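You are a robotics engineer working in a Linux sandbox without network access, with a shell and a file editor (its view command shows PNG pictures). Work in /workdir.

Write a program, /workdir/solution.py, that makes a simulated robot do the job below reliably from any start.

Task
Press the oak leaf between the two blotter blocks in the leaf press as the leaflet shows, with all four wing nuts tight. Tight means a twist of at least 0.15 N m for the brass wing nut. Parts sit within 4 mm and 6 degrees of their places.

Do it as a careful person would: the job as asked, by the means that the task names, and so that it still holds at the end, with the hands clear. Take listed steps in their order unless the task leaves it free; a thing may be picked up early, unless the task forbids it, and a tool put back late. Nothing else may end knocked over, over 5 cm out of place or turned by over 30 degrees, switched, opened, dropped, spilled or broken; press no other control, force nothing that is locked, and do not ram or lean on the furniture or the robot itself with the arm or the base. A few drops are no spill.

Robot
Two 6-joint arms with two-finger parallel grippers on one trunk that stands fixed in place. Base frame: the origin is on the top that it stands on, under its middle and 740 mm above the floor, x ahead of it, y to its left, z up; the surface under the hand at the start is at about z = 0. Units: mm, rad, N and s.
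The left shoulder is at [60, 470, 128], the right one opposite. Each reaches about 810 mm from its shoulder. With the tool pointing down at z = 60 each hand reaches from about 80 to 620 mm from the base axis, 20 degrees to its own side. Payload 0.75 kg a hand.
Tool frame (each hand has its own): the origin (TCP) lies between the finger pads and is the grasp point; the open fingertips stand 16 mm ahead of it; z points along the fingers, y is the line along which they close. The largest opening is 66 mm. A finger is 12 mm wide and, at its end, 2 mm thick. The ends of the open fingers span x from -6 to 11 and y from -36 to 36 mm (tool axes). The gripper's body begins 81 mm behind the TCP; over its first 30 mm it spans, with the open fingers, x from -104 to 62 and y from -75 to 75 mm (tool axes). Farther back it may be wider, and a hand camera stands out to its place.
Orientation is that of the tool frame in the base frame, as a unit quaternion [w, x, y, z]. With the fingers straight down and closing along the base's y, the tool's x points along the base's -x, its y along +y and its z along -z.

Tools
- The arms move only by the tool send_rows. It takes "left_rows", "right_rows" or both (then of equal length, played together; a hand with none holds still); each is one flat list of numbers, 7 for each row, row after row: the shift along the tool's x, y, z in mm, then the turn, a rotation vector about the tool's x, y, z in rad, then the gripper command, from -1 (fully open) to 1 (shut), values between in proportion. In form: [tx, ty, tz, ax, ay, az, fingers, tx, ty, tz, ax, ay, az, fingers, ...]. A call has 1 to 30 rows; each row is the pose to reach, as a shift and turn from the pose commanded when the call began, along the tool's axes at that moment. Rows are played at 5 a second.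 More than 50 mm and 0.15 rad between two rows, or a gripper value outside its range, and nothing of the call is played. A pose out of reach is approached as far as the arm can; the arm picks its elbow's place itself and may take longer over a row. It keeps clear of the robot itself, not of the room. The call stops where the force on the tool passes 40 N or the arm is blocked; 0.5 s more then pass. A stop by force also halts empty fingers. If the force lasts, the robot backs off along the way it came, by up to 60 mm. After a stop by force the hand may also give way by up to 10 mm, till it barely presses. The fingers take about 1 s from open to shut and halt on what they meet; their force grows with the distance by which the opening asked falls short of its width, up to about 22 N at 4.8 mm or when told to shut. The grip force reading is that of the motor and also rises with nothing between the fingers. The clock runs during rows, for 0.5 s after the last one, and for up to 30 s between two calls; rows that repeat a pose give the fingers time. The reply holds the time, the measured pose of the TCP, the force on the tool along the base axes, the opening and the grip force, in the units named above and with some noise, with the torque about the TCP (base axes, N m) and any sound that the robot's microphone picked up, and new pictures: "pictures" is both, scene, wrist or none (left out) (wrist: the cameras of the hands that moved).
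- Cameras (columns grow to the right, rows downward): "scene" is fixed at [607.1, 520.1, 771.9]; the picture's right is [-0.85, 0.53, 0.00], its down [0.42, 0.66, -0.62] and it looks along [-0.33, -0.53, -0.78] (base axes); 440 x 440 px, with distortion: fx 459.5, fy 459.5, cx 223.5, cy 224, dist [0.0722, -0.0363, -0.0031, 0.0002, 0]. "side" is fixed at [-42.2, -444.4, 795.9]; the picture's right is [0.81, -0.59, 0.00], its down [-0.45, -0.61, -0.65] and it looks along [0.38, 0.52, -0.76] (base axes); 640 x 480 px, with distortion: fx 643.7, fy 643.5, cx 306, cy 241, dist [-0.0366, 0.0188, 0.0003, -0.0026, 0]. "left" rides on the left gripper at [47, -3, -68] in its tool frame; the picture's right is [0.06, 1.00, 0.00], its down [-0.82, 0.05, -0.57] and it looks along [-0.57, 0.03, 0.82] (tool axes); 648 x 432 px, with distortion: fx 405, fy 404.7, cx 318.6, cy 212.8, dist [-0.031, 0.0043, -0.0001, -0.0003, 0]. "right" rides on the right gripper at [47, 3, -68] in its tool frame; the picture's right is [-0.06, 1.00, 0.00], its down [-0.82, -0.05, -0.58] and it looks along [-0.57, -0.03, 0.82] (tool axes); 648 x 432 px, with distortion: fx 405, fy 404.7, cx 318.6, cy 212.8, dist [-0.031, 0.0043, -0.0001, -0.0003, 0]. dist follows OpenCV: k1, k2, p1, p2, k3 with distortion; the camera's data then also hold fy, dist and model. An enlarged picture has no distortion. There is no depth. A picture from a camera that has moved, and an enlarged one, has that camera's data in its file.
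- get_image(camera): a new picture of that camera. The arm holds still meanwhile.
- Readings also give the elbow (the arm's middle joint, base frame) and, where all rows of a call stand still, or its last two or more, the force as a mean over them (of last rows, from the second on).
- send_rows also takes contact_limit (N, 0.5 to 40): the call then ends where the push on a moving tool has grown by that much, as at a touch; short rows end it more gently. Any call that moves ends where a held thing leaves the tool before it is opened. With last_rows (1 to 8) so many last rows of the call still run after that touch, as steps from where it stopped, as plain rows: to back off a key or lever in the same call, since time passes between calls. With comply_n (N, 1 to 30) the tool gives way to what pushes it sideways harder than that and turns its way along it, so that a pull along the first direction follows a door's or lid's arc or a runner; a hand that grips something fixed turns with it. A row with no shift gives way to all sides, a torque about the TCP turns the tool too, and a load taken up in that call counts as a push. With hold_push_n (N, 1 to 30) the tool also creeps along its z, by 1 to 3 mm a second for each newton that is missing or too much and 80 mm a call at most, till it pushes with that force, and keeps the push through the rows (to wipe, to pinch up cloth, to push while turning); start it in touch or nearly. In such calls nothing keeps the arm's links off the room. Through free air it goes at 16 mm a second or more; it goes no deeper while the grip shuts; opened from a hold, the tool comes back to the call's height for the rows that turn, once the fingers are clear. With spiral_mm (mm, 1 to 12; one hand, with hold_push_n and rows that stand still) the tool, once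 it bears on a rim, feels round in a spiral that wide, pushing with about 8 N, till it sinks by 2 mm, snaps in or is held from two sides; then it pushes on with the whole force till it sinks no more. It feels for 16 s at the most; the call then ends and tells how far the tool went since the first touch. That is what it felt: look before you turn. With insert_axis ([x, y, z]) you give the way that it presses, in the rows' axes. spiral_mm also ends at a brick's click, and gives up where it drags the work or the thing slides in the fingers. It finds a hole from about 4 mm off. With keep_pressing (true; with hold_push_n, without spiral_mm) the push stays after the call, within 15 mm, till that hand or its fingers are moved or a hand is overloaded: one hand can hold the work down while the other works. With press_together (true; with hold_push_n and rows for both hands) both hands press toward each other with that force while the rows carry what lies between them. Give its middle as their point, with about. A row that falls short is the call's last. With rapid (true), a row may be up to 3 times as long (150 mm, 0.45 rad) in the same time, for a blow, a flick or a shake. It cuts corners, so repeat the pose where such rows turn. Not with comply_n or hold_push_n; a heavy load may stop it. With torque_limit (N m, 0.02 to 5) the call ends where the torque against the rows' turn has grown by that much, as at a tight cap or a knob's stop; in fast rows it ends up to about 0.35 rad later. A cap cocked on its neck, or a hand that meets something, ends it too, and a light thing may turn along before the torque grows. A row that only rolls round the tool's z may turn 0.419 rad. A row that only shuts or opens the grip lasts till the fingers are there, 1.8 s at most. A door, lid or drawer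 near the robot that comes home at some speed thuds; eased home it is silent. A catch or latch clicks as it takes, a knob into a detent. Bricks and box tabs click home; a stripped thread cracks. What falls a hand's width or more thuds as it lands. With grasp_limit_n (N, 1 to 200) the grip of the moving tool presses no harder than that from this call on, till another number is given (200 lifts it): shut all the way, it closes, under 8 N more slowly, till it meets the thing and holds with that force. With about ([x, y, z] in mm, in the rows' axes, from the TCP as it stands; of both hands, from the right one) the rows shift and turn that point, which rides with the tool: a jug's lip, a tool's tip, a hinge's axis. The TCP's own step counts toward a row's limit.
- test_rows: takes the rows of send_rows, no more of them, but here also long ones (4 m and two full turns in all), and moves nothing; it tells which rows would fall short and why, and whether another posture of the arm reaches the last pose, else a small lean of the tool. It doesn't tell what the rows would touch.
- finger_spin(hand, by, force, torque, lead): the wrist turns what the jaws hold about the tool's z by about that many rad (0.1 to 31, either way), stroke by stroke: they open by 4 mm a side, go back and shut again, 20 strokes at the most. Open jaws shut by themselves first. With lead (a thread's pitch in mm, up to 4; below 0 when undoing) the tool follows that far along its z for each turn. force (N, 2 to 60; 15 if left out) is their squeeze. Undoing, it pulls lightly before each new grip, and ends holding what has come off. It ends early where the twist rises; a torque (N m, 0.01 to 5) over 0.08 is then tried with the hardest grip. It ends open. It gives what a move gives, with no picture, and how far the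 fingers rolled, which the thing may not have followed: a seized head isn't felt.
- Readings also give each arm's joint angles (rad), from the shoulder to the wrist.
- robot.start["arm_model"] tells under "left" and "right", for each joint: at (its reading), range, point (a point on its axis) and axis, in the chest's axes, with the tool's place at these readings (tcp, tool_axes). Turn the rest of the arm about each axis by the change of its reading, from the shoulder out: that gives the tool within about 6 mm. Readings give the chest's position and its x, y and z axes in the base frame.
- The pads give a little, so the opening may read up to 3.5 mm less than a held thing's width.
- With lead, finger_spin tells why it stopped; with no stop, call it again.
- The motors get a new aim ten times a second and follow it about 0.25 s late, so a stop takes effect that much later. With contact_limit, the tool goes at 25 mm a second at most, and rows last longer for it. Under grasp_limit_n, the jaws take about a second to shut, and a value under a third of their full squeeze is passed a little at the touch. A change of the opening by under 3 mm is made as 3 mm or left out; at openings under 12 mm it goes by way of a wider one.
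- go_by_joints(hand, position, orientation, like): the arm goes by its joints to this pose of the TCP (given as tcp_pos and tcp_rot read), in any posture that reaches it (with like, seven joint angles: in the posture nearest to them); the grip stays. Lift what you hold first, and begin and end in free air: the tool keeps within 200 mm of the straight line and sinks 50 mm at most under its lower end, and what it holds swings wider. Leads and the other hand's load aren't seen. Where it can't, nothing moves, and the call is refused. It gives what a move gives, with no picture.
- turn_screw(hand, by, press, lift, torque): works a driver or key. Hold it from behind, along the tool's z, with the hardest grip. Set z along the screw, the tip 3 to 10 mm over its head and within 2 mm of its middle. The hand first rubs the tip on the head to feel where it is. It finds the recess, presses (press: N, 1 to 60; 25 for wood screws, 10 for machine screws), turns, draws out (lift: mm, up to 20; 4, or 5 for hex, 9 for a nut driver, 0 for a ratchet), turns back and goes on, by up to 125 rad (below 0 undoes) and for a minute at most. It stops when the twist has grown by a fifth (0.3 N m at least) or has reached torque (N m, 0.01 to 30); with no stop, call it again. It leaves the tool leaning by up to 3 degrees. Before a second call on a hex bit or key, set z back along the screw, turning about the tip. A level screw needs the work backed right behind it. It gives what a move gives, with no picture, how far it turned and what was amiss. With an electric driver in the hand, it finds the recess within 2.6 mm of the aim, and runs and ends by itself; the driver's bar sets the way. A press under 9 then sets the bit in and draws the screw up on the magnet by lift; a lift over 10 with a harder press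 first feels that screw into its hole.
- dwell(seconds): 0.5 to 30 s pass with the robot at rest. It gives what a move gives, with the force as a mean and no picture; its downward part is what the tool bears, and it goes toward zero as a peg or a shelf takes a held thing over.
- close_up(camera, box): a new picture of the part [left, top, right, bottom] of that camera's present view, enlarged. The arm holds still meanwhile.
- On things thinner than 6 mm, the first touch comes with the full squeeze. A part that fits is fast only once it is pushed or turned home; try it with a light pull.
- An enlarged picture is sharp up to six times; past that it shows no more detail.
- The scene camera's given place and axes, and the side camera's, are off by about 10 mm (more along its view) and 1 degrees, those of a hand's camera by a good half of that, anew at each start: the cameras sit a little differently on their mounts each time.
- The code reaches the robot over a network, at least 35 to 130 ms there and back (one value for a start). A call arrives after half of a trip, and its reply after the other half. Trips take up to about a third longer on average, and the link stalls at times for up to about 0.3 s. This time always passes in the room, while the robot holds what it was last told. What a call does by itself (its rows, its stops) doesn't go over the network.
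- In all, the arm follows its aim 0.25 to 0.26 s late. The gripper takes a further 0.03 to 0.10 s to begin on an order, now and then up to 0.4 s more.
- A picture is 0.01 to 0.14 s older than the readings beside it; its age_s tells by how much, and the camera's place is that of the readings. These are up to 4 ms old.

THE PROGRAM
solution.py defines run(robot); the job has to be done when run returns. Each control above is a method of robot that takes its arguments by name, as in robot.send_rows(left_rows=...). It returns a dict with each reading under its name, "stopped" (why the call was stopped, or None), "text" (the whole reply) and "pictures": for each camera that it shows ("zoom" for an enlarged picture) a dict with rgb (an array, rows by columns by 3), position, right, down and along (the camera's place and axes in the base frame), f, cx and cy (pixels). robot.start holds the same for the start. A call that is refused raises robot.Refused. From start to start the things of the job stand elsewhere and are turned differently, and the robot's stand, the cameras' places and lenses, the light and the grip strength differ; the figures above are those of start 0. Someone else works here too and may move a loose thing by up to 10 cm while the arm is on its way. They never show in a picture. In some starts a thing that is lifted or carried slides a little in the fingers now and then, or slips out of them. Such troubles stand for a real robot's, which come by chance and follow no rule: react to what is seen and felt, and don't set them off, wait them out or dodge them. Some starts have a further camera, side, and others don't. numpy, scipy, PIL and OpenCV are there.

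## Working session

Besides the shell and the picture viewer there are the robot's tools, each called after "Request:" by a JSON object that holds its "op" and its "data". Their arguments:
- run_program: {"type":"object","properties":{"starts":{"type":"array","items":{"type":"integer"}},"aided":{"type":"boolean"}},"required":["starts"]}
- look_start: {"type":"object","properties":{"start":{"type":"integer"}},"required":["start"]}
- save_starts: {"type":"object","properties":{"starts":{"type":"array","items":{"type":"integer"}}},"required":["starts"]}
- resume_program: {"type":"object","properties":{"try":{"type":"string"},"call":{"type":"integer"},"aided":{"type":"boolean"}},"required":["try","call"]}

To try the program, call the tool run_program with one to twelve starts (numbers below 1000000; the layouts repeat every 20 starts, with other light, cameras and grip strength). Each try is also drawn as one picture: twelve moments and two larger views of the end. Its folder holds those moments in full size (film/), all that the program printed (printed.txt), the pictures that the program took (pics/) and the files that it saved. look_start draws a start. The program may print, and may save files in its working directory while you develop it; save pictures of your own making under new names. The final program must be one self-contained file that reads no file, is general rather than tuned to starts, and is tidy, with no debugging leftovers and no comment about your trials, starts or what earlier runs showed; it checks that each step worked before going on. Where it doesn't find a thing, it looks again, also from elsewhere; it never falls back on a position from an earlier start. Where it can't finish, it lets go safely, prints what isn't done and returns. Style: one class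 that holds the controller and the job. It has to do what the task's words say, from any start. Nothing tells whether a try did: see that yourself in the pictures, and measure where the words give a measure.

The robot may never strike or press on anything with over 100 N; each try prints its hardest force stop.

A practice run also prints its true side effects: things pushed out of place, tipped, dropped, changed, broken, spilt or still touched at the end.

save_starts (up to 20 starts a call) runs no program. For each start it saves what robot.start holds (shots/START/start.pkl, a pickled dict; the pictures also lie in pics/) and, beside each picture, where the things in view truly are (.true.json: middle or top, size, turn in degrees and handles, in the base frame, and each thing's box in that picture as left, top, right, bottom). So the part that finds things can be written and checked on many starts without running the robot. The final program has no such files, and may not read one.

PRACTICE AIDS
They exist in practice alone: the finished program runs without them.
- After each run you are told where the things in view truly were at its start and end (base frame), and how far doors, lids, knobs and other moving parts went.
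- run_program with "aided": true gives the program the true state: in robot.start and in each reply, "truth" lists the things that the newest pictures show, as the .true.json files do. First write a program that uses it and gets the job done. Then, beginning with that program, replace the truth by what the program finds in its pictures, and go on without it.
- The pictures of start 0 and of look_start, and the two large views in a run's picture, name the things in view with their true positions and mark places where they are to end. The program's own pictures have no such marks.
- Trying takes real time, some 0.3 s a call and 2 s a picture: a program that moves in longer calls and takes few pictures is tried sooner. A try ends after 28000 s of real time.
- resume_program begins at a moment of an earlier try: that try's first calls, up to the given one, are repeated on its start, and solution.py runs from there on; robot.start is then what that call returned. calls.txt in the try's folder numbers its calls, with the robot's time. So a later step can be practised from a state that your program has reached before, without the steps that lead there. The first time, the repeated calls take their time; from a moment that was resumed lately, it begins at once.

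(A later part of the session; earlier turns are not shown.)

```bash
cd /workdir && cat p7_nuts.py
```

```text
    # ------------------------------------------------------------------------------ reach

    def reach(self, arm, point):
        """How far the arm has to stretch to turn a nut at a point."""
        return stretch(arm, level(*point[:2], 97, 0) @ DOWN)

    def nearest(self, point):
        return min(self.arms, key=lambda arm: self.reach(arm, point))

    def arm_for(self, stud):
        """The arm that works at a stud: the right one, by the nuts, unless it is too far."""
        left, right = (self.reach(arm, self.tip(stud)) for arm in self.arms)
        return self.right if right < max(left, 578) else self.left

    def farthest(self, base):
        return max(min(self.reach(arm, point) for arm in self.arms) for point in apply(base, STUDS))

    def may_stand(self, base):
        """Whether the press at this pose is near where it stood and clear of the parts beside it."""
        rim = apply(base, along(rectangle(105, 55), 5)[:, :3])
        return norm(base[:2, 3] - self.origin) < 41 and all(
            (abs(apply(inv(part.T), rim)) - part.points.max(0))[:, :2].max(1).min() > 10
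            for part in self.parts[len(self.stack):])

    def pull(self):
        """The shift of the press that brings all its studs within reach, if one is needed."""
        if self.farthest(self.base) < (591 if self.stack else 585) or len(self.mounted) == 4:
            return None
        shifts = [np.array([x, y, 0.]) for x, y in product(range(-42, 1, 2), range(-20, 21, 2))]
        shifts = [d for d in shifts if self.may_stand(shift(*d) @ self.base)] + [np.zeros(3)]
        pull = min(shifts, key=lambda d: max(self.farthest(shift(*d) @ self.base) - 579, 0) + .05 * norm(d))
        return pull if norm(pull) > 7 else None

    def draw_near(self):
        """Pull the press a little towards the robot, by a stud."""
        pull, studs = self.pull(), [stud for stud in range(4) if stud not in self.mounted]
        stud = max(studs, key=lambda stud: pull @ self.tip(stud))
        point = self.tip(stud) * [1, 1, 0] + [0, 0, self.top()[2, 3] + 6]
        arm = self.nearest(point)
        grip = min((grasp(point, np.arctan2(d[1], d[0]), 0, 4) for d in (pull, -pull)),
                   key=lambda T: strain(arm, T)[1])
        LOG("pull", pull, stud, arm.name, self.farthest(self.base))
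        self.travel(arm, shift(z=50) @ grip)
        self.set_gap(arm, 30)
        self.approach(arm, grip, 1)
        self.set_gap(arm, SHUT, grasp_limit_n=200)
        if not 2 < arm.gap < 9:
            raise RuntimeError("the fingers missed the stud")
        begin = self.tool(arm)
        for more in range(0, 30, 4):  # the arm gives, so the aim leads until the press has followed
            self.move(arm, shift(*pull * (1 + more / norm(pull))) @ begin, speed=.25)
            short = pull - (self.tool(arm) - begin)[:3, 3] * [1, 1, 0]
            LOG(" short", short)
            if short @ pull < 4 * norm(pull):
                break
        self.base = shift(*pull - short) @ self.base
        self.send(arm, [arm.q + droop(arm, arm.q)[0]] * 2)
        self.release(arm, 50)
        self.find_press(arm)

    # ------------------------------------------------------------------------- loose nuts

    def fit_nut(self, view, point, floor):
        """The pose of the nut that stands or lies near a point, if there is one."""
        guesses = solid_candidates(view, nut_model, point, nut_poses(*point[:2], floor), 10, 3)
        found = best(fit([view], nut_model, guess, [2, 2, 2, .15, .15, .15], (6, 4, 3, 3))
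                     for score, guess in guesses if score > .55)
        LOG(*(("  nut?", round(guesses[0][0], 2), round(found.share, 2), show(found.T)) if found else ()))
        if found is None or found.share < .65:
            return None
        return levelled(found.T) if tilt_of(found.T) < .2 else found.T

    def misses(self, nut):
        """How often the fingers came for a nut at this place in vain."""
        return sum(norm((T - nut.T)[:3, 3]) < 30 for T in self.missed)

    def note_nuts(self, view):
        """Note the nuts in a view that are not known yet, be they beside the press or on it."""
        top = self.top()
        view = hide(view, apply(top, np.vstack([circle(*ring) for ring in KNOB])),
                    *[apply(self.base @ T, NUT_POINTS) for T in self.mounted.values()])
        around = hide(view, apply(top, box_points(105, 55, top[2, 3] - BOARD_TOP)))
        for seen, floor in ((around, BOARD_TOP), (view, top[2, 3])):
            for point in [point for point in spots(seen, floor + 8) if self.floor(point) == floor][:10]:
                T = self.fit_nut(seen, point, floor)
                if T is None or any(norm((T - nut.T)[:2, 3]) < 15 for nut in self.loose):
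                    continue
                stud = min(range(4), key=lambda stud: norm(T[:3, 3] - self.tip(stud)))
                if tilt_of(T) > .1 or norm(T[:2, 3] - self.tip(stud)[:2]) > 6:
                    self.loose.append(make_nut(T))
                elif stud not in self.mounted:
                    self.mounted[stud] = inv(self.base) @ T
                    self.turned[stud] = max(self.turned[stud], FIRST_TURN)

    def find_nuts(self):
        """Search until there is a nut to go on with, first where one fell."""
        places = [(self.nearest(place), place[:2]) for place in self.fallen]
        places += [(self.right, (x, -y)) for x, y in [(385, 230)] + SIDE]
        places += [(arm, place) for place in [self.base[:2, 3]] + MIDDLE for arm in self.arms]
        places += [(self.left, place) for place in SIDE]
        mounted = len(self.mounted)
        for arm, place in places:
            self.note_nuts(self.overlook(arm, (*place, BOARD_TOP), 270))
            self.fallen = self.fallen[1:]
            if len(self.mounted) > mounted or any(self.misses(nut) < 3 for nut in self.loose):
                return
        if not self.loose:
            raise RuntimeError("a wing nut was not found")

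    def plan_pick(self, arm, T, grips):
        """The cost of the best of these grips on a nut at T, and that grip."""
        plans = []
        for grip, bad in grips:
            tool = T @ grip.T
            lean = np.pi - tilt_of(tool)
            if lean < .65:
                q, awkward = strain(arm, tool)
                awkward += strain(arm, shift(z=30) @ tool)[1]
                cost = bad + awkward + (lean / .4)**2 + .1 * abs(q - arm.q)[5]
                if cost < np.inf and self.room(tool, grip.opening, -1) > -2:
                    alike = sum(is_near(tool, other, 30, .5) for other in self.missed)
                    sight = np.linspace(T[:3, 3], apply(shift(z=32) @ tool, arm.camera[:3, 3]), 20)
                    hidden = any(point[2] < self.floor(point) for point in sight[1:])
                    plans.append((cost + 5 * alike + 15 * hidden, grip))
        return min(plans, key=lambda plan: plan[0], default=(np.inf, None))

    def needed(self):
        """The arms that have a stud left without a nut."""
        return [arm for arm in self.arms
                if any(self.arm_for(stud) is arm for stud in range(4) if stud not in self.mounted)]

    def plan_nut(self, nut):
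        """The arm and the grip for a nut, and whether it can go on a stud with them."""
        for arm in self.needed() * int(tilt_of(nut.T) < .3 and self.misses(nut) < 3):
            grip = self.plan_pick(arm, nut.T, tip_grips(nut.T, [0]))[1]
            if grip:
                return arm, grip, True
        grips = tip_grips(nut.T) + rough_grips(nut.T)
        plans = [(*self.plan_pick(arm, nut.T, grips), arm) for arm in self.arms]
        _, grip, arm = min(plans, key=lambda plan: plan[0] + 2 * plan[2].parked)
        if not grip:
            raise RuntimeError("a wing nut lies out of reach")
        return arm, grip, False

    def pick_nut(self, nut):
        """Pick up a nut after a close look. Tell with which arm, and whether it can go on a stud."""
        for looks in range(4):
            arm, grip, ready = self.plan_nut(nut)
            overs = [shift(z=z) @ nut.T @ grip.T for z in (32, 45, 60)]
            over = next((T for T in overs if self.room(T, OPEN) > 2), overs[-1])
            if looks and is_near(over, self.tool(arm), 12, .3):
                break
            self.travel(arm, over)
            self.set_gap(arm, OPEN)
            floor = apply(nut.T, NUT_POINTS)[:, 2].min()
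            T = self.fit_nut(self.look(arm), np.r_[nut.T[:2, 3], floor + 8], floor)
            if T is None:
                self.missed.append(nut.T @ grip.T)
                raise RuntimeError("a wing nut is not where it was")
            nut.T = same_way(T, nut.T)
        LOG(" pick", arm.name, ready, grip.rough, show(nut.T @ grip.T), grip.width)
        self.missed.append(nut.T @ grip.T)
        self.take(arm, nut, grip)
        self.missed.pop()
        return arm, ready

    def standing(self, nut, spot):
        """The ways to stand a nut at a spot: their cost, its pose when let go and its pose at rest."""
        rest = spot @ shift(z=BOSS_HEIGHT)
        onward = min(self.plan_pick(arm, rest, tip_grips(rest, [0]))[0] + 3 * (arm is self.right)
                     for arm in self.needed())
        tilts = [] if nut.grip.rough else np.radians([0, 10, -10, 20, -20])
        return [(onward + (tilt / .15)**2, shift(z=BOSS_RADIUS * abs(np.sin(tilt))) @ rest @ turn(x=tilt),
                 rest) for tilt in tilts]

    def lying(self, nut, spot):
        """Likewise, the way to put a nut down at a spot as it lay."""
        attitude = pose(rotation=nut.T[:3, :3])
        rest = spot @ shift(z=-apply(attitude, NUT_POINTS)[:, 2].min()) @ attitude
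        onward = min(self.plan_pick(self.nearest(rest[:3, 3]), rest, tip_grips(rest))[0], 20)
        outward = abs((inv(self.top()) @ spot)[:2, 3] / [105, 55]).max()
        return [(onward + 12 * outward, shift(z=2) @ rest, rest)]

    def plan_put(self, arm, nut):
        """The best pose in which to let the held nut go on the top plate, and its pose at rest."""
        for ways in (self.standing, self.lying):
            plans = []
            for (x, y), yaw in product(STAGES, np.arange(0, 2 * np.pi, np.pi / 12)):
                spot = self.top() @ level(x, y, 0, yaw)
                room = min(norm(spot[:2, 3] - top[:2]) - radius for top, radius in self.posts())
                for cost, goal, rest in ways(nut, spot) if room > 20 else []:
                    T = goal @ inv(nut.held)
                    cost += 30 / room + strain(arm, T)[1] + strain(arm, shift(z=30) @ T)[1]
                    if cost < np.inf and self.room(T, nut.grip.opening) > 1:
                        plans.append((cost, goal, rest))
            if plans:
                return min(plans, key=lambda plan: plan[0])[1:]
        raise RuntimeError("there is no room for a wing nut on the top plate")

    def stage_nut(self, arm, nut):
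        """Put the nut in the hand on the top plate, wings up if the grip allows it."""
        if not nut.grip.rough:
            self.inspect(arm)
        goal, rest = self.plan_put(arm, nut)
        LOG(" stand", show(goal), show(goal @ inv(nut.held)), strain(arm, goal @ inv(nut.held)))
        self.travel(arm, shift(z=25) @ goal @ inv(nut.held))
        if not nut.grip.rough:
            self.inspect(arm)
        self.approach(arm, goal @ inv(nut.held), 1)
        LOG(" put", untwist(inv(goal) @ self.tool(arm) @ nut.held) * [1, 1, 1, 57, 57, 57])
        self.release(arm, 40)
        self.loose.append(make_nut(rest))

    def add_nut(self):
        """Take the next nut a step further: put it on the top plate, or start it on a stud."""
        nut = max(self.loose,
                  key=lambda nut: 3 * (nut.T[2, 3] > BASE_TOP) + tilt_of(nut.T) - 2 * self.misses(nut))
        LOG("nut", show(nut.T))
        self.loose = [other for other in self.loose if other is not nut]
        self.fallen.insert(0, nut.T[:3, 3])
        arm, ready = self.pick_nut(nut)
        self.fallen.pop(0)
        (self.start_nut if ready else self.stage_nut)(arm, nut)

    # ---------------------------------------------------------------------- nuts on studs

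    def upright(self, arm, point, roll):
        """The tool's pose straight down at a point, with the last joint at this angle."""
        T = shift(*point) @ DOWN
        return T @ turn(z=roll - strain(arm, T)[0][5])

    def over_stud(self, arm, tip, height):
        """The tool's pose with the held nut's foot this high over a stud, wound back for turning."""
        foot = apply(arm.load.held, [0, 0, -BOSS_HEIGHT])
        return self.upright(arm, tip + [0, 0, height], -2.6) @ shift(*-foot)

    def locate_stud(self, arm, stud):
        """Measure the tip of a stud from two places beside each other, with a nut in the hand."""
        over, views = self.over_stud(arm, self.tip(stud), 32), []
        for T in (over @ shift(x=-25), over):
            self.travel(arm, T)
            views.append(self.inspect(arm))
            self.refit_press(views[-1], 15)
        guess = shift(*self.tip(stud))
        found = best(fit(views, stud_model, guess, [3, 3, .25, .001, .001, .001], (10, 8, 6, 4, 3, 3),
                         shift(x, y) @ guess) for x, y in product((-3, 0, 3), repeat=2))
        LOG(" stud", stud, round(found.share, 2), found.T[:3, 3] - self.tip(stud))
        if found.share < .55:
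            raise RuntimeError("the press is not where it was")
        return found.T[:3, 3]

    def start_nut(self, arm, nut):
        """Set the nut in the hand on a stud and give it its first turn."""
        stud = max((stud for stud in range(4) if stud not in self.mounted and self.arm_for(stud) is arm),
                   key=lambda stud: self.reach(arm, self.tip(stud)))
        self.inspect(arm)
        for push, slack in ((2, 1.1), (2.5, 1.3), (3, 2), (3.5, 5), (4, 5)):
            tip = self.locate_stud(arm, stud)
            if tilt_of(nut.held @ DOWN) > .14:
                raise RuntimeError("a wing nut sits askew in the fingers")
            seat = shift(*STUDS[stud, :2], STUD_HEIGHT + BOSS_HEIGHT - 2.5)
            self.mounted[stud], self.turned[stud] = seat, 0
            self.sink(arm, self.over_stud(arm, tip, 0), 5, push)
            aside, above = self.seating(arm, tip)
            if aside < 2.4 and aside + above < slack and self.first_turn(arm, stud):  # not on the rim
                aside, above = self.seating(arm, tip)
                if aside < 4.5 and above < -.5:
                    self.mounted[stud] = seat @ turn(z=yaw_of(inv(self.base) @ self.tool(arm) @ nut.held))
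                    self.release(arm, 25)
                    return
            LOG(" not rolled", arm.gap, self.turned[stud])
            self.roll(arm, -2.9 - arm.q[5])
            del self.mounted[stud]
            if not self.holds(arm, 4):
                raise RuntimeError("a wing nut has slipped")
            self.lift(arm, 25)
        raise RuntimeError("a wing nut does not go on its stud")

    def seating(self, arm, tip):
        """How far the held nut's foot is beside and above a stud's tip, provided it shows upright."""
        try:
            self.inspect(arm)
        except RuntimeError:
            return np.inf, np.inf
        foot = self.tool(arm) @ arm.load.held @ shift(z=-BOSS_HEIGHT)
        LOG(" sits", foot[:3, 3] - tip, "%.0f" % (57 * tilt_of(foot)))
        return norm(foot[:2, 3] - tip[:2]) if tilt_of(foot) < .17 else np.inf, foot[2, 3] - tip[2]

    def first_turn(self, arm, stud):
        """Turn the nut in the hand, which bears on a stud, and tell whether it turned freely."""
        before = arm.q[5]
        stopped = self.roll(arm, FIRST_TURN, .3, torque_limit=.2)
        self.turned[stud] = arm.q[5] - before
        return not stopped

    def is_down(self, stud):
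        """Whether the nut on a stud was last seen down at the top plate."""
        return (self.base @ self.mounted[stud])[2, 3] - BOSS_HEIGHT < self.top()[2, 3] + 3.7

    def sight_nut(self, arm, stud):
        """Measure the nut on a stud, which also tells where the press has slid to."""
        view, guess = self.look(arm), self.base @ self.mounted[stud]
        poses = [guess @ turn(z=yaw) for yaw in np.arange(-9, 9) * np.pi / 18]
        found = best(fit([view], nut_model, T, [3, 3, 3, .03, .03, .3], (10, 6, 4, 3, 3))
                     for _, T in solid_candidates(view, nut_model, guess[:3, 3], poses, 8, 3))
        if found.share < .6 or tilt_of(found.T) > .1:
            LOG("  not seen", round(found.share, 2), untwist(inv(guess) @ found.T) * [1, 1, 1, 57, 57, 57])
            return False
        self.base = shift(*found.T[:2, 3] - guess[:2, 3]) @ self.base
        self.mounted[stud] = levelled(inv(self.base) @ found.T)
        self.turned[stud] -= yaw_of(inv(guess) @ found.T)
        LOG("  see", round(found.share, 2), untwist(inv(guess) @ found.T) * [1, 1, 1, 57, 57, 57], "high %.2f turned %.2f" % (found.T[2, 3] - 10 - self.top()[2, 3], self.turned[stud]))
        return True

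    def spanner(self, arm, stud):
        """The tool's pose with a finger behind each wing of the nut on a stud, with room to turn it."""
        T = self.base @ self.mounted[stud]
        poses = [grasp(T[:3, 3], yaw_of(T) + yaw - .3, 0, -.5, 1) for yaw in (0, np.pi)]
        return min(poses, key=lambda T: abs(strain(arm, T)[0][5] + 1.2))

    def visit(self, stud):
        """Bring an open hand down around the nut on a stud, and tell which arm it is."""
        arm = self.arm_for(stud)
        for attempt in range(2):
            if attempt:
                self.find_press(arm)
            self.travel(arm, shift(z=22) @ self.spanner(arm, stud))
            self.set_gap(arm, 48)
            if self.sight_nut(arm, stud):
                self.move(arm, shift(z=22) @ self.spanner(arm, stud))
                self.approach(arm, self.spanner(arm, stud), .6)
                if self.sight_nut(arm, stud):
                    return arm
                self.lift(arm, 30)
        del self.mounted[stud]
        raise RuntimeError("a wing nut is not on its stud")

    def feel_round(self, arm, angle):
        """Roll on in small steps, by this angle at most, and tell whether the twist rose to its goal."""
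        twists = [0]
        while angle > 0 and np.mean(twists[-2:]) < TWIST:
            step = np.clip((TWIST + .05 - twists[-1]) / 4, .025, .1)
            stopped, angle = self.roll(arm, step), angle - step
            twists.append(arm.twist)
            if stopped or arm.gap < 19.2 or (max(twists) > .25 and max(twists[-2:]) < .1):
                LOG("  slipped", stopped, twists[-12:], arm.gap)
                raise RuntimeError("the fingers slipped off a wing nut")
        LOG("  twists", len(twists), twists[-12:], arm.gap)
        return np.mean(twists[-2:]) >= TWIST

    def stroke(self, arm, stud, angle, feeling):
        """Push a nut's wings round with the fingers' edges, and tell whether the nut resisted."""
        goal = self.spanner(arm, stud)
        if not is_near(goal, self.tool(arm), [1.8, 1.8, 2.5], .1):
            LOG("  centre", untwist(inv(self.tool(arm)) @ goal) * [1, 1, 1, 57, 57, 57])
            self.approach(arm, goal, .6)
        self.set_gap(arm, 20)
        if arm.gap > 22:
            raise RuntimeError("the fingers caught on a wing nut")
        before, angle = arm.q[5], min(angle + BACKLASH, 2.7 - arm.q[5])
        resisted = self.feel_round(arm, angle) if feeling else self.roll(arm, angle, .3, torque_limit=.15)
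        angle = max(arm.q[5] - before - BACKLASH, 0)
        LOG("  turn %.2f" % angle, arm.gap, resisted, arm.twist)
        self.turned[stud] += angle
        self.mounted[stud] = shift(z=-PITCH * angle / (2 * np.pi)) @ self.mounted[stud] @ turn(z=-angle)
        self.roll(arm, -BACKLASH)
        self.set_gap(arm, 48)
        if not feeling:
            self.roll(arm, strain(arm, self.spanner(arm, stud))[0][5] - arm.q[5] - arm.offset[5])
        if not self.sight_nut(arm, stud):
            raise RuntimeError("a wing nut is not where it was")
        return resisted

    def run_down(self, stud):
        """Turn a nut down until it is just above the top plate, which a single nut would tip."""
        arm, resisted = self.visit(stud), False
        for _ in range(14):
            if not resisted and self.turned[stud] < RUN_DOWN - .3:
                resisted = self.stroke(arm, stud, RUN_DOWN - self.turned[stud], False)
        self.lift(arm, 30)
        self.turned[stud] = RUN_DOWN
        if not resisted and not self.is_down(stud):
            self.loose.append(make_nut(self.base @ self.mounted.pop(stud)))
            self.turned[stud] = 0
            print("A wing nut has not taken the thread.")

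    def tighten(self):
        """Turn the next nut, crosswise, a little further. If it gave way, the others are due again."""
        stud, self.rota = self.rota[0], self.rota[1:] + self.rota[:1]
        tight, self.tight = self.tight - {stud}, set()
        arm = self.visit(stud)
        before = self.turned[stud]
        resisted = self.stroke(arm, stud, 1.6, True)
        self.lift(arm, 30)
        LOG("  tighten", stud, "%.2f -> %.2f" % (before, self.turned[stud]), resisted)
        if resisted and self.is_down(stud):
            self.tight = {stud} | (tight if self.turned[stud] - before < .25 else set())

    # ---------------------------------------------------------------------------- the job

    def next_step(self):
        """The step that is due, with its arguments, or None when the job is done."""
        if not self.calibrated:
            return self.survey,
        if any(part.home is None for part in self.parts):
            return self.take_stock,
        if self.pull() is not None:
            return self.draw_near,
        if not self.closed():
            return self.add_part, self.parts[len(self.stack)]
        for stud in self.mounted:
            if self.turned[stud] < RUN_DOWN - 3:
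                return self.run_down, stud
        if len(self.mounted) < 4:
            return (self.add_nut if self.loose else self.find_nuts),
        if len(self.tight) < 4:
            return self.tighten,
        return None

    def undone(self):
        """What is left of the job, in words."""
        left = [f"the {part.name} is not in the press" for part in self.parts[len(self.stack):]]
        return left + [f"{4 - len(self.tight)} wing nuts are not tight"] * (len(self.tight) < 4)

    def run(self):
        """Do the steps in their order. After a step that did not work, recover and try again."""
        in_a_row = 0
        for _ in range(120):
            try:
                if in_a_row:
                    self.recover()
                step = self.next_step()
                if step is None:
                    break
                self.checkpoint(step, in_a_row)
                step[0](*step[1:])
                in_a_row = 0
            except (RuntimeError, ValueError, self.robot.Refused) as trouble:
                print("Trying again:", trouble)
                in_a_row, self.doubt = in_a_row + 1, True
                if in_a_row > 7:
                    break
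        for _ in range(2):
            with suppress(RuntimeError, self.robot.Refused):
                self.withdraw()
        print("Not done: " + "; ".join(self.undone()) if self.undone() else "The leaf is pressed.")
```

```bash
cd /workdir && cat p1_geom.py p3_models.py p4_space.py
```

```text
"""Press the oak leaf between two blotters in the leaf press and tighten its four wing nuts.

All poses are 4 x 4 matrices in the base frame, in mm and rad. The readings of the arms are off
by degrees, so the program first calibrates each arm and its camera on the press base. Every
part is then located by fitting its edges to pictures of the hand cameras.
"""
from contextlib import suppress
from copy import copy
from functools import lru_cache
from itertools import product
from types import SimpleNamespace

import cv2
import numpy as np
from numpy.linalg import inv, norm
from scipy.optimize import least_squares
from scipy.spatial.transform import Rotation

# ---------------------------------------------------------------------------------- poses


def pose(position=(0, 0, 0), rotation=np.eye(3)):
    T = np.eye(4)
    T[:3, :3], T[:3, 3] = rotation, position
    return T


def shift(x=0., y=0., z=0.):
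    return pose((x, y, z))


def turn(x=0., y=0., z=0.):
    return pose(rotation=cv2.Rodrigues(np.array([x, y, z], float))[0])


def twist(six):
    """The pose with this shift and rotation vector."""
    return shift(*six[:3]) @ turn(*six[3:])


def untwist(T):
    return np.r_[T[:3, 3], Rotation.from_matrix(T[:3, :3]).as_rotvec()]


def level(x, y, z, yaw):
    return shift(x, y, z) @ turn(z=yaw)


def yaw_of(T):
    return np.arctan2(T[1, 0] - T[0, 1], T[0, 0] + T[1, 1])


def tilt_of(T):
    return np.arccos(np.clip(T[2, 2], -1, 1))


def levelled(T):
    return level(*T[:3, 3], yaw_of(T))


def wrap(angle, period=2 * np.pi):
    return (angle + period / 2) % period - period / 2


def same_way(T, like):
    """The pose of a thing with two like ends, the way round that is closest to `like`."""
    return T if T[:3, 0] @ like[:3, 0] > 0 else T @ FLIP


def is_near(T, other, distance, angle):
    """Whether a pose lies within this distance and angle of another, along that one's axes."""
    error = untwist(inv(other) @ T)
    return np.hypot(norm(error[:3] / distance), norm(error[3:] / angle)) < 1


def apply(T, points):
    return np.asarray(points, float) @ T[:3, :3].T + T[:3, 3]


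DOWN = turn(y=np.pi)  # fingers down, the camera looking along x
FLIP = turn(z=np.pi)

# ----------------------------------------------------------------------------- kinematics

JOINTS = [0, 1, 3, 4, 5, 6]  # the entries of a reading that are real joints
SHOULDER, ROLL = np.eye(6)[[1, 5]]
LONGEST = 594.  # from the shoulder to the wrist
OPEN, SHUT = 67., -1.  # openings to ask of the fingers


def make_arm(name, start):
    """An arm's geometry with all joints at zero, and its state. Both arms count angles alike."""
    model = start["arm_model"][name]
    at, points, axes, limits = (np.array(model[key], float)[JOINTS]
                                for key in ("at", "point", "axis", "range"))
    T, home_points, signs = shift(*np.round(start["chest position"])), [], []
    for angle, point, axis in zip(at, points, axes):
        home_points.append(apply(T, point))
        signs.append(np.sign((T[:3, :3] @ axis).sum()))
        T = T @ shift(*point) @ turn(*-angle * axis / norm(axis)) @ shift(*-point)
    _, shoulder, elbow, _, wrist, _ = home_points
    return SimpleNamespace(
        name=name, side=np.sign(shoulder[1]), sign=np.array(signs), limits=np.sort(limits.T * signs, 0),
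        shoulder=shoulder, upper=(elbow - shoulder) * [1, 0, 1], fore=norm(wrist - elbow),
        hand=norm(apply(T, model["tcp"]) - wrist),
        q=at * signs, command=None, offset=np.zeros(6), opening=OPEN, gap=66.,
        load=None, parked=False)


def forward(arm, q):
    return (shift(*arm.shoulder) @ turn(z=q[0]) @ turn(y=q[1]) @ shift(*arm.upper) @ turn(y=q[2])
            @ shift(z=arm.fore) @ turn(z=q[3]) @ turn(y=q[4]) @ turn(z=q[5]) @ shift(z=arm.hand))


def stretch(arm, T):
    """The distance from the shoulder to the wrist with the tool at T."""
    return norm(T[:3, 3] - arm.hand * T[:3, 2] - arm.shoulder)


def inverse(arm, T, like, longest=np.inf):
    """The joint angles that reach T, or come closest to it, with the wrist posture of `like`."""
    d, upper = T[:3, 3] - arm.hand * T[:3, 2] - arm.shoulder, norm(arm.upper)
    span = np.clip(norm(d), 50, min(upper + arm.fore - 1e-3, longest))
    heading, lean = np.arctan2(d[1], d[0]), np.arctan2(norm(d[:2]), d[2])
    upper_lean = (lean - np.arccos((span**2 + upper**2 - arm.fore**2) / (2 * span * upper))
                  - np.arctan2(arm.upper[0], arm.upper[2]))
    fore_lean = lean + np.arccos((span**2 + arm.fore**2 - upper**2) / (2 * span * arm.fore))
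    W = turn(y=-fore_lean) @ turn(z=-heading) @ T
    options = np.array([[heading, upper_lean, fore_lean - upper_lean,
                         np.arctan2(s * W[1, 2], s * W[0, 2]), s * np.arccos(min(W[2, 2], 1)),
                         np.arctan2(s * W[2, 1], -s * W[2, 0])] for s in (1, -1)])
    return min(options, key=lambda q: norm((q - like)[3:5]))


def route(arm, q, goals, speed=1.):
    """Joint angles, a row apart, along straight lines from q through these poses."""
    path = []
    for goal in goals:
        end, origin = inverse(arm, goal, q, LONGEST + 2), forward(arm, q)[:3, 3]
        rows = max(norm(goal[:3, 3] - origin) / 28, abs(end - q).max() / .1) / speed
        for share in (1 - np.cos(np.linspace(0, np.pi, int(rows) + 3)[1:])) / 2:
            between = q + share * (end - q)
            T = pose(origin + share * (goal[:3, 3] - origin), forward(arm, between)[:3, :3])
            path.append(inverse(arm, T, between, LONGEST + 2))
        q = end
    return path


def droop(arm, q):
    """How far each joint rests from its command: the middle and half the width of the dead band."""
    lever = (apply(turn(y=q[1]), arm.upper)[0] + arm.fore * np.sin(q[1] + q[2]) - 450) / 100
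    weight = arm.load.weight if arm.load else 0
    return (np.array([0, -17 - 3.8 * lever - 4 * weight, -8.5 - 2.3 * weight, 0, 0, 0]) / 1000,
            np.array([2.5, 13.5 + 3.5 * lever, 7, 3, 3, 2.5]) / 1000)


def allowed(arm, q, margin):
    """The closest joint angles that keep this far from the joints' ends."""
    return np.clip(q, arm.limits[0] + margin, arm.limits[1] - margin)


def strain(arm, T):
    """The joint angles for T and how awkward they are, which is infinite out of reach."""
    q = inverse(arm, T, [0, 0, 0, 0, 1.5, 0])
    span = stretch(arm, T)
    if span > LONGEST or q[4] < .35 or (allowed(arm, q - arm.offset, .1) != q - arm.offset).any():
        return q, np.inf
    return q, (max(span - 550, 0) / 20)**2 + .1 * q[5]**2 + .5 * q[3]**2

# ---------------------------------------------------------------------------------- parts
# A flat part's frame lies in the middle of its top face, x along its length. A nut's frame lies
# in the middle of its boss's top face, x along its wings and z the way they point.

BOARD_TOP, BASE_TOP = 9., 30.
STUDS = rectangle(89, 39)
STUD_HEIGHT, STUD_RADIUS, HOLE_RADIUS = 41.5, 3., 3.75
PLATE_THICKNESS, BLOTTER_THICKNESS, BASE_THICKNESS = 14., 9., 21.
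BOSS_RADIUS, BOSS_HEIGHT, BORE_RADIUS, WING_HALF = 7.5, 10., 3.4, 1.8
PITCH = 1.
FIRST_TURN = 5.2  # as far as the wrist can roll in one go
RUN_DOWN = 2 * np.pi * 5.6 / PITCH  # the turn that leaves a nut half a millimetre short of tight
BACKLASH = .35  # how far the fingers roll before they meet the wings
TWIST = .33  # N m to tighten to, since the nuts take load off each other and friction adds to the reading
WING_TIP = 5.5  # the height of the flats at the wings' ends
WING = np.array([(6.9, -7), (12.2, -4.4), (17.5, 1.8), (17.9, 3.7), (17.9, 7.4), (17, 9.7),
                 (14.7, 10.8), (11, 10.8), (9.6, 9.6), (5.7, 0)])
KNOB_HEIGHT = 23.
KNOB = np.array([(15.6 * np.cos(a), KNOB_HEIGHT + 10.3 * np.sin(a)) for a in np.linspace(-1.2, 1.2, 7)])
LEAF = np.array([(-55.7, 1), (-46, 6.8), (-40, 9.6), (-34, 11), (-30, 10.3), (-28, 9), (-20, 15.5),
                 (-12.5, 19.8), (-7, 21), (-2, 19.5), (1, 16.5), (2, 14.3), (10, 21.8), (15, 25),
                 (19.5, 26.1), (24, 24.5), (28, 20), (29.8, 15.2), (35, 21), (41.5, 23.2), (47, 21),
                 (52, 15.5), (55.4, 9.5), (58, 11), (62, 9.7), (66, 5), (67.5, 0)]) * 1.01 - [5.65, 0]
LOBES = [(13.9, -1, 52), (-12.6, -1, 43), (36.3, -1, 47)]


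def slab_edges(half_length, half_width, thickness, eye):
    """A slab's top edges that face away from the eye, those that face it, and its visible feet."""
    far, near = [np.zeros((0, 6))], [np.zeros((0, 6))]
    corners = rectangle(half_length, half_width)
    for a, b in zip(corners, np.roll(corners, -1, 0)):
        (far if np.cross(b - a, eye - a)[2] > 0 else near).append(along([a, b], 4, False)[1:-1])
    near = np.vstack(near)
    return np.vstack(far), near, near - [0, 0, thickness, 0, 0, 0]


def stud_edges(eye, lowest):
    sides = []
    for stud in STUDS:
        aside = np.cross([0, 0, 1], eye - stud)
        aside *= STUD_RADIUS / norm(aside)
        low, high = stud + [0, 0, lowest], stud + [0, 0, STUD_HEIGHT - 2]
        sides += [along([low + aside, high + aside], 3, False),
                  along([high - aside, low - aside], 3, False)]
    return np.vstack(sides)


def base_model(eye):
    far, _, _ = slab_edges(105, 55, BASE_THICKNESS, eye)
    return [(along(rectangle(76.2, 30.3), 4), "line", (1, 0, 0), .06),
            (far, "step", (0, 1, 0), .03), (stud_edges(eye, 6), "any", (.1, 1, 1), .07)]


def blotter_model(eye):
    far, near, feet = slab_edges(74, 28, BLOTTER_THICKNESS, eye)
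    return [(far, "step", (1, -.5, -.5), .15), (near, "step", (1, 0, 0), .08),
            (feet, "step", (.3, -1, -1), .15)]


def leaf_model(eye):
    outline = np.vstack([LEAF * [1, -1], LEAF[-2::-1]])
    edges = along(np.c_[outline, np.full(len(outline), -.5)], 2)
    return [(edges[::2], "step", (0, 1, .3), .08), (edges[1::2], "any", (.5, 1, 1), .07)]


def plate_model(eye):
    far, near, _ = slab_edges(105, 55, PLATE_THICKNESS, eye)
    holes = np.vstack([along(circle(HOLE_RADIUS, 0, stud), 1.6) for stud in STUDS])
    return [(far, "any", (.5, 1, 1), .05), (near, "step", (1, 0, 0), .15),
            (holes, "step", (-1, 0, 0), .25), (knob_edges(eye), "any", (.5, 1, 1), .15)]


def knob_edges(eye):
    return silhouette([np.vstack([circle(*ring) for ring in KNOB])], eye, 3)


def stud_model(eye):
    """A stud above the top plate, in the frame of its tip."""
    stud = np.vstack([circle(STUD_RADIUS, -.4), circle(STUD_RADIUS, -7)])
    return [(silhouette([stud], eye, .8), "step", (.2, -1, -1), .08)]


def nut_solids():
    boss = np.vstack([circle(BOSS_RADIUS, 0), circle(BOSS_RADIUS, -BOSS_HEIGHT)])
    wing = np.vstack([np.insert(WING, 1, y, axis=1) for y in (WING_HALF, -WING_HALF)])
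    return [boss, wing, wing * [-1, 1, 1]]


NUT = nut_solids()
NUT_POINTS = np.vstack(NUT)


def nut_model(eye):
    edges, rise = [silhouette(NUT, eye, 1.2)], eye[2] / norm(eye)
    if rise > .6 or rise < -.4:
        edges.append(along(circle(BORE_RADIUS, 0 if rise > 0 else -BOSS_HEIGHT), 1.2))
    return [(np.vstack(edges), "any", (.6, 1, 1), .15)]


def nut_poses(x, y, floor):
    """The ways in which a nut can stand or lie around this point."""
    poses = [level(x, y, floor + BOSS_HEIGHT, yaw) for yaw in np.arange(18) * np.pi / 18]
    for pitch, height in ((90, 7.3), (110, 6.8)):
        poses += [level(x, y, floor + height, yaw) @ turn(x=np.radians(pitch))
                  for yaw in np.arange(30) * np.pi / 15]
    return poses


def finger_model(gap):
    """The outline of the fingers' ends, in the tool frame, as the hand's own camera sees it."""
    corners = np.array([[16.8, 16.5, -19], [9.6, 1.65, 16], [9.6, 0, 16], [-.4, 0, 16],
                        [-13.1, 3.5, -19]]) + [0, gap / 2, 0]
    samples = np.vstack([along(corners, 1.2, False), along(corners[::-1] * [1, -1, 1], 1.2, False)])
    return lambda eye: [(samples, "step", (-1, 0, 0), .15)]


def box_points(half_length, half_width, thickness):
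    rim = along(rectangle(half_length, half_width), 20)[:, :3]
    rim = np.vstack([rim, rectangle(half_length, half_width)])
    return np.vstack([rim, rim - [0, 0, thickness]])


def make_part(name, model, points, handles, squeeze, weight=0., **more):
    """`points` span its body. A handle is a place to grip it: x, z and the width there."""
    return SimpleNamespace(name=name, model=model, points=points, thickness=-points[:, 2].min(),
                           handles=handles, squeeze=squeeze, weight=weight,
                           T=None, home=None, tried=[], misses=0, **more)


def tries(part, point):
    """How often the fingers came to this point of a part in vain."""
    return sum(norm(point - other) < 12 for other in part.tried)


def make_blotter(name):
    return make_part(name, blotter_model, box_points(74, 28, BLOTTER_THICKNESS),
                     [(x, -2, 56) for x in (0, -22, 22, -44, 44)], 10, rest=30, period=np.pi, depth=4.5)


def make_leaf():
    return make_part("leaf", leaf_model, box_points(62, 26, 2), LOBES, 10,
                     rest=23, period=2 * np.pi, depth=5.5)


def make_plate():
    return make_part("top plate", plate_model, box_points(105, 55, PLATE_THICKNESS),
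                     [(0, KNOB_HEIGHT, 31)], 200, 1.4, rest=33, period=np.pi, depth=8)


def make_nut(T):
    nut = make_part("wing nut", nut_model, NUT_POINTS, [], 15)
    nut.T = T
    return nut


def make_grip(T, width, push=0, side=0, rough=False):
    """The tool's pose in a part's frame, the part's width there, how far to press the fingers on
    the ground, from which side a grip on the faces comes, and whether the part may turn in it."""
    return SimpleNamespace(T=T, width=width, opening=min(max(width + 11, 24), OPEN),
                           push=push, side=side, rough=rough)


def grasp(point, yaw, lean, depth, aside=3.):
    """The tool's pose with a point `depth` behind the fingers' ends and `aside` towards the camera."""
    return level(*point, yaw) @ DOWN @ turn(y=lean) @ shift(-aside, 0, depth - 16)


def tip_grips(T, pitches=range(-120, 91, 10)):
    """The grips on the wing tips of a nut at T, turned about the wings, each with how bad it is."""
    hold = (4.5, 3) if tilt_of(T) > .8 else (6.5, 1)
    return [(make_grip(grasp((0, 0, WING_TIP), yaw, np.radians(pitch), *hold), 2 * WING[:, 0].max()),
             (pitch / (45 if pitch < 0 else 30))**2 + 8 * (not -100 <= pitch <= 70))
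            for yaw in (np.pi / 2, -np.pi / 2) for pitch in pitches]


def rough_grips(T):
    """The grips from above on whatever they meet of a nut at T, each with how bad it is."""
    grips = []
    for yaw, lean in product(np.arange(24) * np.pi / 12, np.radians([0, 15, -15, 30, -30])):
        points = apply(turn(z=-yaw) @ T, NUT_POINTS)
        ends = [np.average(points, 0, np.exp(side * (points[:, 1] - points[0, 1]) / 2)) for side in (1, -1)]
        middle = np.mean(ends, 0)
        depth = (middle[2] - points[:, 2].min() - 1) / np.cos(lean)
        tool = grasp(apply(turn(z=yaw), middle), yaw, lean, depth, 4)
        grips.append((make_grip(inv(T) @ tool, np.ptp(points[:, 1]), rough=True),
                      16 + .7 * norm((ends[0] - ends[1]) * [1, 0, .5])))
    return grips

# ---------------------------------------------------------------------------------- space

MIDDLE = [(290, 30), (250, 110), (300, -70), (390, 50), (200, 0)]  # where to look for the press
SIDE = [(320, 250), (240, 250), (420, 270), (320, 140), (320, 370)]  # and for parts, on the left
STAGES = [*product((-45, 0, 45), (-38, 38)), *product((-85, -55, 55, 85), [0])]  # on the top plate


def finger_solids(gap):
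    """The corners of both fingers in the tool frame."""
    finger = np.array([[9.6, 0, 16], [-.4, 0, 16], [9.6, 1.7, 16], [-.4, 1.7, 16], [23, 29, -50],
                       [-24, 29, -50], [-24, 6.5, -50], [23, 6.5, -50]]) + [0, gap / 2, 0]
    return [finger, finger * [1, -1, 1]]


@lru_cache
def hand_points(gap):
    """Points on the outside of the hand, in the tool frame."""
    points = [along(rectangle(83, 75, z) - [21, 0, 0], 20)[:, :3] for z in (-81, -130)]
    points += [rectangle(14, 14, -64) + [54, 0, 0], circle(50, -200)]
    for finger in finger_solids(gap):
        edges = np.linspace(finger[:4], finger[[7, 6, 4, 5]], 14)
        points += [*edges, *(edges[:, ::2] + edges[:, 1::2]) / 2]
    return np.vstack(points)
```

```bash
cd /workdir && grep -n -E "at \[|gap|Trying|check|STEP|step|refit|put" runs/066_start112/log.txt | sed -n 1,90p | cut -c1-200; cat dev/tail_dev.py; cat dev/tail_run.py
```

```text
20: refit 1.0 63 [ 1.43 -0.09 -1.26 -0.2   0.35  0.04]
21: at [ 0.87 -0.47 -0.67]
22: gap 55.4 56
27: put [-0.16 -0.13 -1.02 -0.18  0.34 -0.23]
29: check 1.0 [-0.32  0.01  0.86 -0.09]
33: refit 0.75 81 [-1.77  0.53  1.45  0.2  -0.66 -0.04]
34: at [ 0.88 -0.33 -0.83]
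35: gap 51.5 52
40: put [-0.11  0.18 -0.01  0.06 -0.32 -0.05]
42: check 0.96 [ 1.51 -2.91 -0.6   0.25]
43:Trying again: the leaf does not sit in its place
49: refit 0.93 131 [-1.03 -0.35 -1.01 -0.11  0.02  0.08]
50: at [ 4.4   1.03 -6.66]
51: gap 0.0 43
52:Trying again: the fingers missed the leaf
58: refit 0.84 65 [-1.28 -0.3  -0.44 -0.24 -0.12  0.07]
59: at [ 3.36  0.31 -3.22]
60: gap 0.0 47
61:Trying again: the fingers missed the leaf
67: refit 0.73 102 [-1.16 -0.44 -0.46  0.07 -0.15  0.12]
68: at [ 5.39 -0.56 -4.52]
69: gap 0.0 43
70:Trying again: the fingers missed the leaf
76: refit 0.64 69 [-1.31 -0.42 -1.14  0.09 -0.12  0.16]
77: at [ 5.85 -0.12 -5.15]
78: gap 0.0 52
79:Trying again: the fingers missed the leaf
85: refit 0.7 99 [-1.45 -0.1  -1.54  0.03 -0.19  0.18]
86: at [ 8.13  1.93 -7.72]
87: gap 0.7 43
88:Trying again: the fingers missed the leaf
94: refit 0.66 74 [-1.48  0.2  -1.92 -0.16 -0.29  0.13]
95: at [ 6.6   1.17 -6.15]
96: gap 0.0 52
97:Trying again: the fingers missed the leaf
103: refit 0.72 58 [-1.89 -0.15 -2.03  0.26 -0.34  0.3 ]
104: at [ 7.9  -0.36 -5.57]
105: gap 0.0 47
106:Trying again: the fingers missed the leaf
import pickle,os,time,json
np.set_printoptions(precision=2,suppress=True,linewidth=180)
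_fit=fit; FITS=[]
def fit(views,model,*a,**k):
    r=_fit(views,model,*a,**k)
    for v in views: v.__dict__.setdefault('fits',[]).append((inv(v.T)@r.T,model,r.share,r.support))
    return r
def draw(v,name):
    im=(v.rgb[:,:,::-1]*(.85+.15*v.free[...,None])).astype(np.uint8).copy(); best={}
    for f in getattr(v,'fits',[]):
        c=(v.T@f[0])[:2,3]; k=[k for k in best if k[0]==f[1].__name__ and norm(np.array(k[1])-c)<25]
        k=k[0] if k else (f[1].__name__,tuple(c))
        if k not in best or f[3]>best[k][3]*.9: best[k]=f
    for i,((C,model,share,sup),col) in enumerate(zip(best.values(),[(255,0,0),(0,0,255),(0,160,0),(255,0,255)]*19)):
        T=v.T@C
        for E,*_ in model(apply(inv(T),v.T[:3,3])):
            for u in project(v,apply(T,E[:,:3])).clip(-999,9999): cv2.circle(im,tuple(np.round(u*16).astype(int)),12,col,-1,cv2.LINE_AA,4)
        cv2.putText(im,'%s %.2f %d'%(model.__name__[:-6],share,sup),(5,40+18*i),0,.5,col,1,cv2.LINE_AA)
    cv2.putText(im,name,(5,20),0,.6,(0,255,255),2)
    cv2.imwrite(name+'.jpg',im)
class Counter:
    def __init__(s,r): s.r=r; s.start=r.start; s.Refused=r.Refused; s.n=0; s.t=0; s.log=open('texts.txt','w')
    def __getattr__(s,k):
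        def f(**kw):
            s.n+=1; r=getattr(s.r,k)(**kw); s.t=r.get('time',s.t); s.last=r
            print('##',s.n,k,{a:b for a,b in kw.items() if 'rows' not in a},[len(b)//7 for a,b in kw.items() if '_rows' in a and a!='last_rows'],'\n'+'\n'.join(l for l in r['text'].splitlines() if not l.startswith(('chest','left_elbow','right_elbow'))),file=s.log,flush=True)
            return r
        return f
class Pick(pickle.Pickler):
    def persistent_id(s,o): return o.__name__ if type(o)==type(draw) and o.__name__ in globals() else None
class Unpick(pickle.Unpickler):
    def persistent_load(s,n): return globals()[n]
class Dev(LeafPress):
    def __init__(s,robot):
        s.views=[]; s.signed=True; super().__init__(Counter(robot))
    def look(s,*a,**k):
        v=super().look(*a,**k); v.fits=[]; v.name='v%03d'%s.robot.n; s.flush(3); s.views.append(v); return v
    def flush(s,keep=0):
        while len(s.views)>keep:
            v=s.views.pop(0); draw(v,v.name)
            d={k:x for k,x in v.__dict__.items() if k in('K','T','rgb','free','tool','q')}; d['arm']=v.arm.name
            if KEEP: np.savez_compressed(v.name+'.npz',**d)
    def checkpoint(s,step,row):
        s.troubles=getattr(s,'troubles',0)+(row>0)
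        if s.robot.t>CAP or s.troubles>MOST: raise KeyError('dev cap')
        if 'truth' in s.robot.start: s.drift()
        print('== %s %s call %d t %.0f real %.0f cpu %.0f'%(step[0].__name__,[getattr(a,'name',a) for a in step[1:]],s.robot.n,s.robot.t,time.time()-T0,time.process_time()),flush=True); s.save('c%d'%s.robot.n,True)
    def drift(s):
        t=s.robot.r.get_image(camera='scene')['truth']; t=t if isinstance(t,list) else t['things']; s.robot.n+=1
        b=[x for x in t if 'base' in x['name']]
        if not b: return
        b=b[0]; B=level(*b['centre'],np.radians(b['yaw'])); out=[]
        for x in sorted(t,key=lambda x:x['centre'][2]):
            d=apply(inv(B),x['centre'])
            if norm(d[:2])<15 and 'base' not in x['name'] and 'board' not in x['name']: out.append('z%d(%.1f %.1f|%d)'%(x['centre'][2],*d[:2],wrap(x['yaw']-b['yaw'],180)))
        LOG('DRIFT',b['centre'][:2],b['yaw'],*out)
    def save(s,name,quiet=False):
        st={k:v for k,v in s.__dict__.items() if k not in('robot','views')}; st['n']=s.robot.n; st['start']=s.robot.start
        p=Pick(open(name+'.pkl','wb')); p.dump(st); del p; quiet or print('saved',name,'call',s.robot.n,'t',s.robot.t)
    @classmethod
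    def load(cls,robot,f):
        s=cls.__new__(cls); st=Unpick(open('/workdir/runs/'+f+'.pkl','rb')).load(); s.robot=Counter(robot); s.robot.n=st.pop('n'); s.robot.start=st.pop('start'); s.views=[]; s.__dict__.update(st)
        if not st.get('signed'):
            for a in s.arms: a.q=a.q*a.sign; a.command=a.command*a.sign; a.offset=a.offset*a.sign
        s.__dict__.setdefault('missed',[]); s.turned=[s.turned.get(k,0) for k in range(4)] if type(s.turned) is dict else s.turned
        s.signed=True; return s
KEEP=True; CAP=4000; MOST=12; T0=time.time()
def show(T): return np.r_[T[:3,3],np.degrees([yaw_of(T),tilt_of(T)])]

_log=open('log.txt','a'); _print=print
def print(*a,**k):
    if 'file' not in k: _print(*a,file=_log,flush=True)
    if 'file' in k or not str(a[0]).startswith('=='): _print(*a,**k)
def LOG(*a):
    if a: _print(*a,file=_log,flush=True)
def run(robot):
    J=Dev(robot)
    try: J.run()
    finally: J.flush()
```

```bash
cd /workdir && cat dev/tz.py; python3 dev/tz.py 066_start140 1285 1345 left | cut -c1-220
```

```text
import sys,re
run,a,b,arm=sys.argv[1],int(sys.argv[2]),int(sys.argv[3]),sys.argv[4]
o=[]
for t in open('/workdir/runs/%s/texts.txt'%run).read().split('## ')[1:]:
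    n=int(t.split()[0])
    g=lambda k:(re.search(arm+'_'+k+': (.*)',t) or [0,''])[1]
    if a<=n<=b and g('tcp_pos'): o.append('%d %s t%s g%s f%s%s'%(n,g('tcp_pos').replace(',',''),g('wrist_torque').split()[-1][:-1],g('finger_gap'),g('finger_force'),' STOP'*('stopped' in t)))
print(' | '.join(o))
1285 [274.3 340.3 199.3] t-0.01 g47.2 f0.0 | 1286 [274.3 340.3 199.3] t0.01 g47.2 f0.1 | 1287 [274.3 340.3 199.3] t0.0 g47.2 f0.0 | 1288 [274.3 340.3 199.3] t0.0 g47.2 f0.0 | 1289 [274.2 340.3 199.3] t0.0 g47.2 f0.1 STOP
```

```bash
cd /workdir && grep -n -E "^== tighten|Trying|not seen|slipped|find press|tighten [0-3]" runs/066_start140/log.txt | cut -c1-200 | tail -70; python3 dev/tz.py 066_start140 1285 1345 right | cut -c1-3000
```

```text
19: find press 0.99 275 [299.65 -18.39  29.87   5.53   0.  ]
60: find press 0.97 159 [299.62 -18.42  30.2    5.55   0.  ]
294:== tighten [] call 796 t 1172 real 1196 cpu 78
300:  tighten 0 35.19 -> 36.66 False
301:== tighten [] call 841 t 1212 real 1254 cpu 79
307:  tighten 2 35.19 -> 36.72 False
308:== tighten [] call 877 t 1252 real 1306 cpu 80
315:  tighten 1 35.18 -> 36.65 False
316:== tighten [] call 919 t 1293 real 1359 cpu 81
322:  tighten 3 35.19 -> 36.60 False
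323:== tighten [] call 959 t 1332 real 1411 cpu 82
330:  tighten 0 36.66 -> 38.06 False
331:== tighten [] call 1001 t 1374 real 1460 cpu 83
337:  tighten 2 36.72 -> 38.11 False
338:== tighten [] call 1053 t 1428 real 1526 cpu 85
345:  tighten 1 36.65 -> 38.01 False
346:== tighten [] call 1100 t 1472 real 1587 cpu 86
353:  tighten 3 36.59 -> 38.01 False
354:== tighten [] call 1139 t 1510 real 1635 cpu 87
361:  tighten 0 38.06 -> 38.22 True
362:== tighten [] call 1180 t 1552 real 1676 cpu 89
368:  tighten 2 38.10 -> 38.53 True
369:== tighten [] call 1222 t 1594 real 1727 cpu 90
375:  tighten 1 38.02 -> 38.20 True
376:== tighten [] call 1254 t 1624 real 1759 cpu 91
382:  tighten 3 38.02 -> 38.71 True
383:== tighten [] call 1293 t 1659 real 1806 cpu 92
389:  not seen 0.22 [  5.96  10.17  -0.21   0.07  -0.62 -82.55]
390:Trying again: a wing nut is not where it was
391: find press 0.85 137 [305.11 -22.54  30.    -0.62   0.  ]
392:== tighten [] call 1347 t 1720 real 1877 cpu 94
398:  tighten 2 38.52 -> 38.98 True
399:== tighten [] call 1388 t 1761 real 1926 cpu 95
405:  tighten 1 38.19 -> 38.24 True
406:== tighten [] call 1410 t 1782 real 1948 cpu 96
413:  tighten 3 38.70 -> 38.82 True
414:== tighten [] call 1445 t 1815 real 1980 cpu 97
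420:  tighten 0 41.37 -> 41.40 True
1285 [392.0 -48.0 88.5] t0.27 g21.6 f3.8 | 1286 [391.7 -48.4 88.7] t0.26 g21.6 f3.8 | 1287 [391.6 -48.4 88.6] t0.29 g21.6 f4.6 | 1288 [391.7 -48.3 88.6] t0.38 g22.0 f4.9 | 1289 [391.6 -48.1 87.4] t0.07 g20.0 f0.0 STOP | 1290 [391.6 -48.2 87.3] t0.03 g20.0 f0.0 | 1291 [391.7 -48.1 87.5] t0.0 g47.2 f0.0 | 1293 [392.0 -47.6 118.7] t0.01 g47.2 f0.1 | 1294 [274.3 -335.0 200.9] t-0.03 g47.2 f0.1 | 1295 [273.6 -335.7 200.5] t-0.02 g47.2 f0.1 | 1296 [273.5 -335.8 200.5] t-0.02 g47.2 f0.0 | 1298 [273.3 -335.9 200.4] t-0.01 g47.2 f0.0 | 1299 [273.2 -336.1 200.3] t0.0 g47.2 f0.0 | 1300 [273.1 -336.1 200.3] t-0.03 g47.2 f0.1 | 1301 [273.1 -336.2 200.3] t-0.03 g47.2 f0.0 | 1302 [273.0 -336.5 200.4] t0.01 g47.2 f0.0 | 1303 [272.9 -336.6 200.3] t0.01 g47.2 f0.0 | 1305 [272.8 -336.7 200.3] t-0.02 g47.2 f0.0 | 1306 [272.8 -336.7 200.3] t-0.01 g47.2 f0.0 | 1307 [272.7 -336.8 200.3] t-0.04 g47.2 f0.1 | 1308 [272.7 -336.8 200.3] t-0.04 g47.2 f0.1 | 1309 [272.6 -336.9 200.3] t-0.03 g47.2 f0.0 | 1310 [272.6 -336.9 200.3] t0.01 g47.2 f0.1 | 1311 [272.5 -337.0 200.3] t-0.02 g47.2 f0.0 | 1312 [272.5 -337.0 200.3] t-0.03 g47.2 f0.0 | 1313 [272.5 -337.0 200.3] t-0.03 g47.2 f0.0 | 1314 [272.5 -336.8 200.2] t-0.02 g47.2 f0.1 | 1315 [272.4 -336.8 200.2] t-0.04 g47.2 f0.0 | 1316 [272.4 -336.8 200.2] t-0.03 g47.2 f0.0 | 1317 [272.4 -336.8 200.2] t-0.01 g47.2 f0.0 | 1318 [272.4 -336.9 200.2] t-0.03 g47.2 f0.0 | 1319 [272.3 -336.9 200.3] t0.0 g47.2 f0.0 | 1320 [272.3 -336.9 200.3] t-0.01 g47.2 f0.1 | 1321 [272.3 -336.9 200.3] t-0.02 g47.2 f0.1 | 1322 [272.3 -336.9 200.3] t-0.02 g47.2 f0.0 | 1323 [272.3 -337.0 200.3] t0.01 g47.2 f0.1 | 1324 [272.3 -337.0 200.3] t-0.06 g47.2 f0.1 | 1325 [272.2 -337.0 200.3] t-0.03 g47.2 f0.1 | 1326 [272.2 -337.0 200.3] t-0.03 g47.2 f0.1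 | 1327 [272.2 -337.0 200.3] t-0.02 g47.2 f0.0 | 1328 [272.2 -337.0 200.4] t-0.04 g47.2 f0.1 | 1329 [272.2 -337.1 200.4] t-0.03 g47.2 f0.0 | 1330 [272.2 -337.1 200.4] t-0.01 g47.2 f0.0 | 1331 [272.2 -337.1 200.4] t-0.03 g47.2 f0.2 | 1332 [272.2 -337.1 200.4] t-0.01 g47.2 f0.0 | 1333 [272.2 -337.1 200.4] t-0.06 g47.2 f0.1 | 1334 [272.1 -337.1 200.4] t-0.03 g47.2 f0.1 | 1335 [272.1 -337.1 200.4] t-0.03 g47.2 f0.1 | 1336 [272.1 -337.2 200.5] t0.02 g47.2 f0.1 | 1338 [272.1 -337.2 200.5] t-0.03 g47.2 f0.1 | 1339 [272.1 -337.2 200.5] t-0.04 g47.2 f0.0 | 1340 [272.1 -337.2 200.5] t-0.05 g47.2 f0.1 | 1341 [272.1 -337.2 200.5] t-0.01 g47.2 f0.0 | 1342 [272.1 -337.2 200.6] t-0.04 g47.2 f0.1 | 1343 [272.1 -337.3 200.6] t-0.01 g47.2 f0.1 | 1344 [272.0 -337.3 200.7] t-0.02 g47.2 f0.0 | 1345 [305.2 -8.0 249.3] t-0.13 g47.2 f0.0
```

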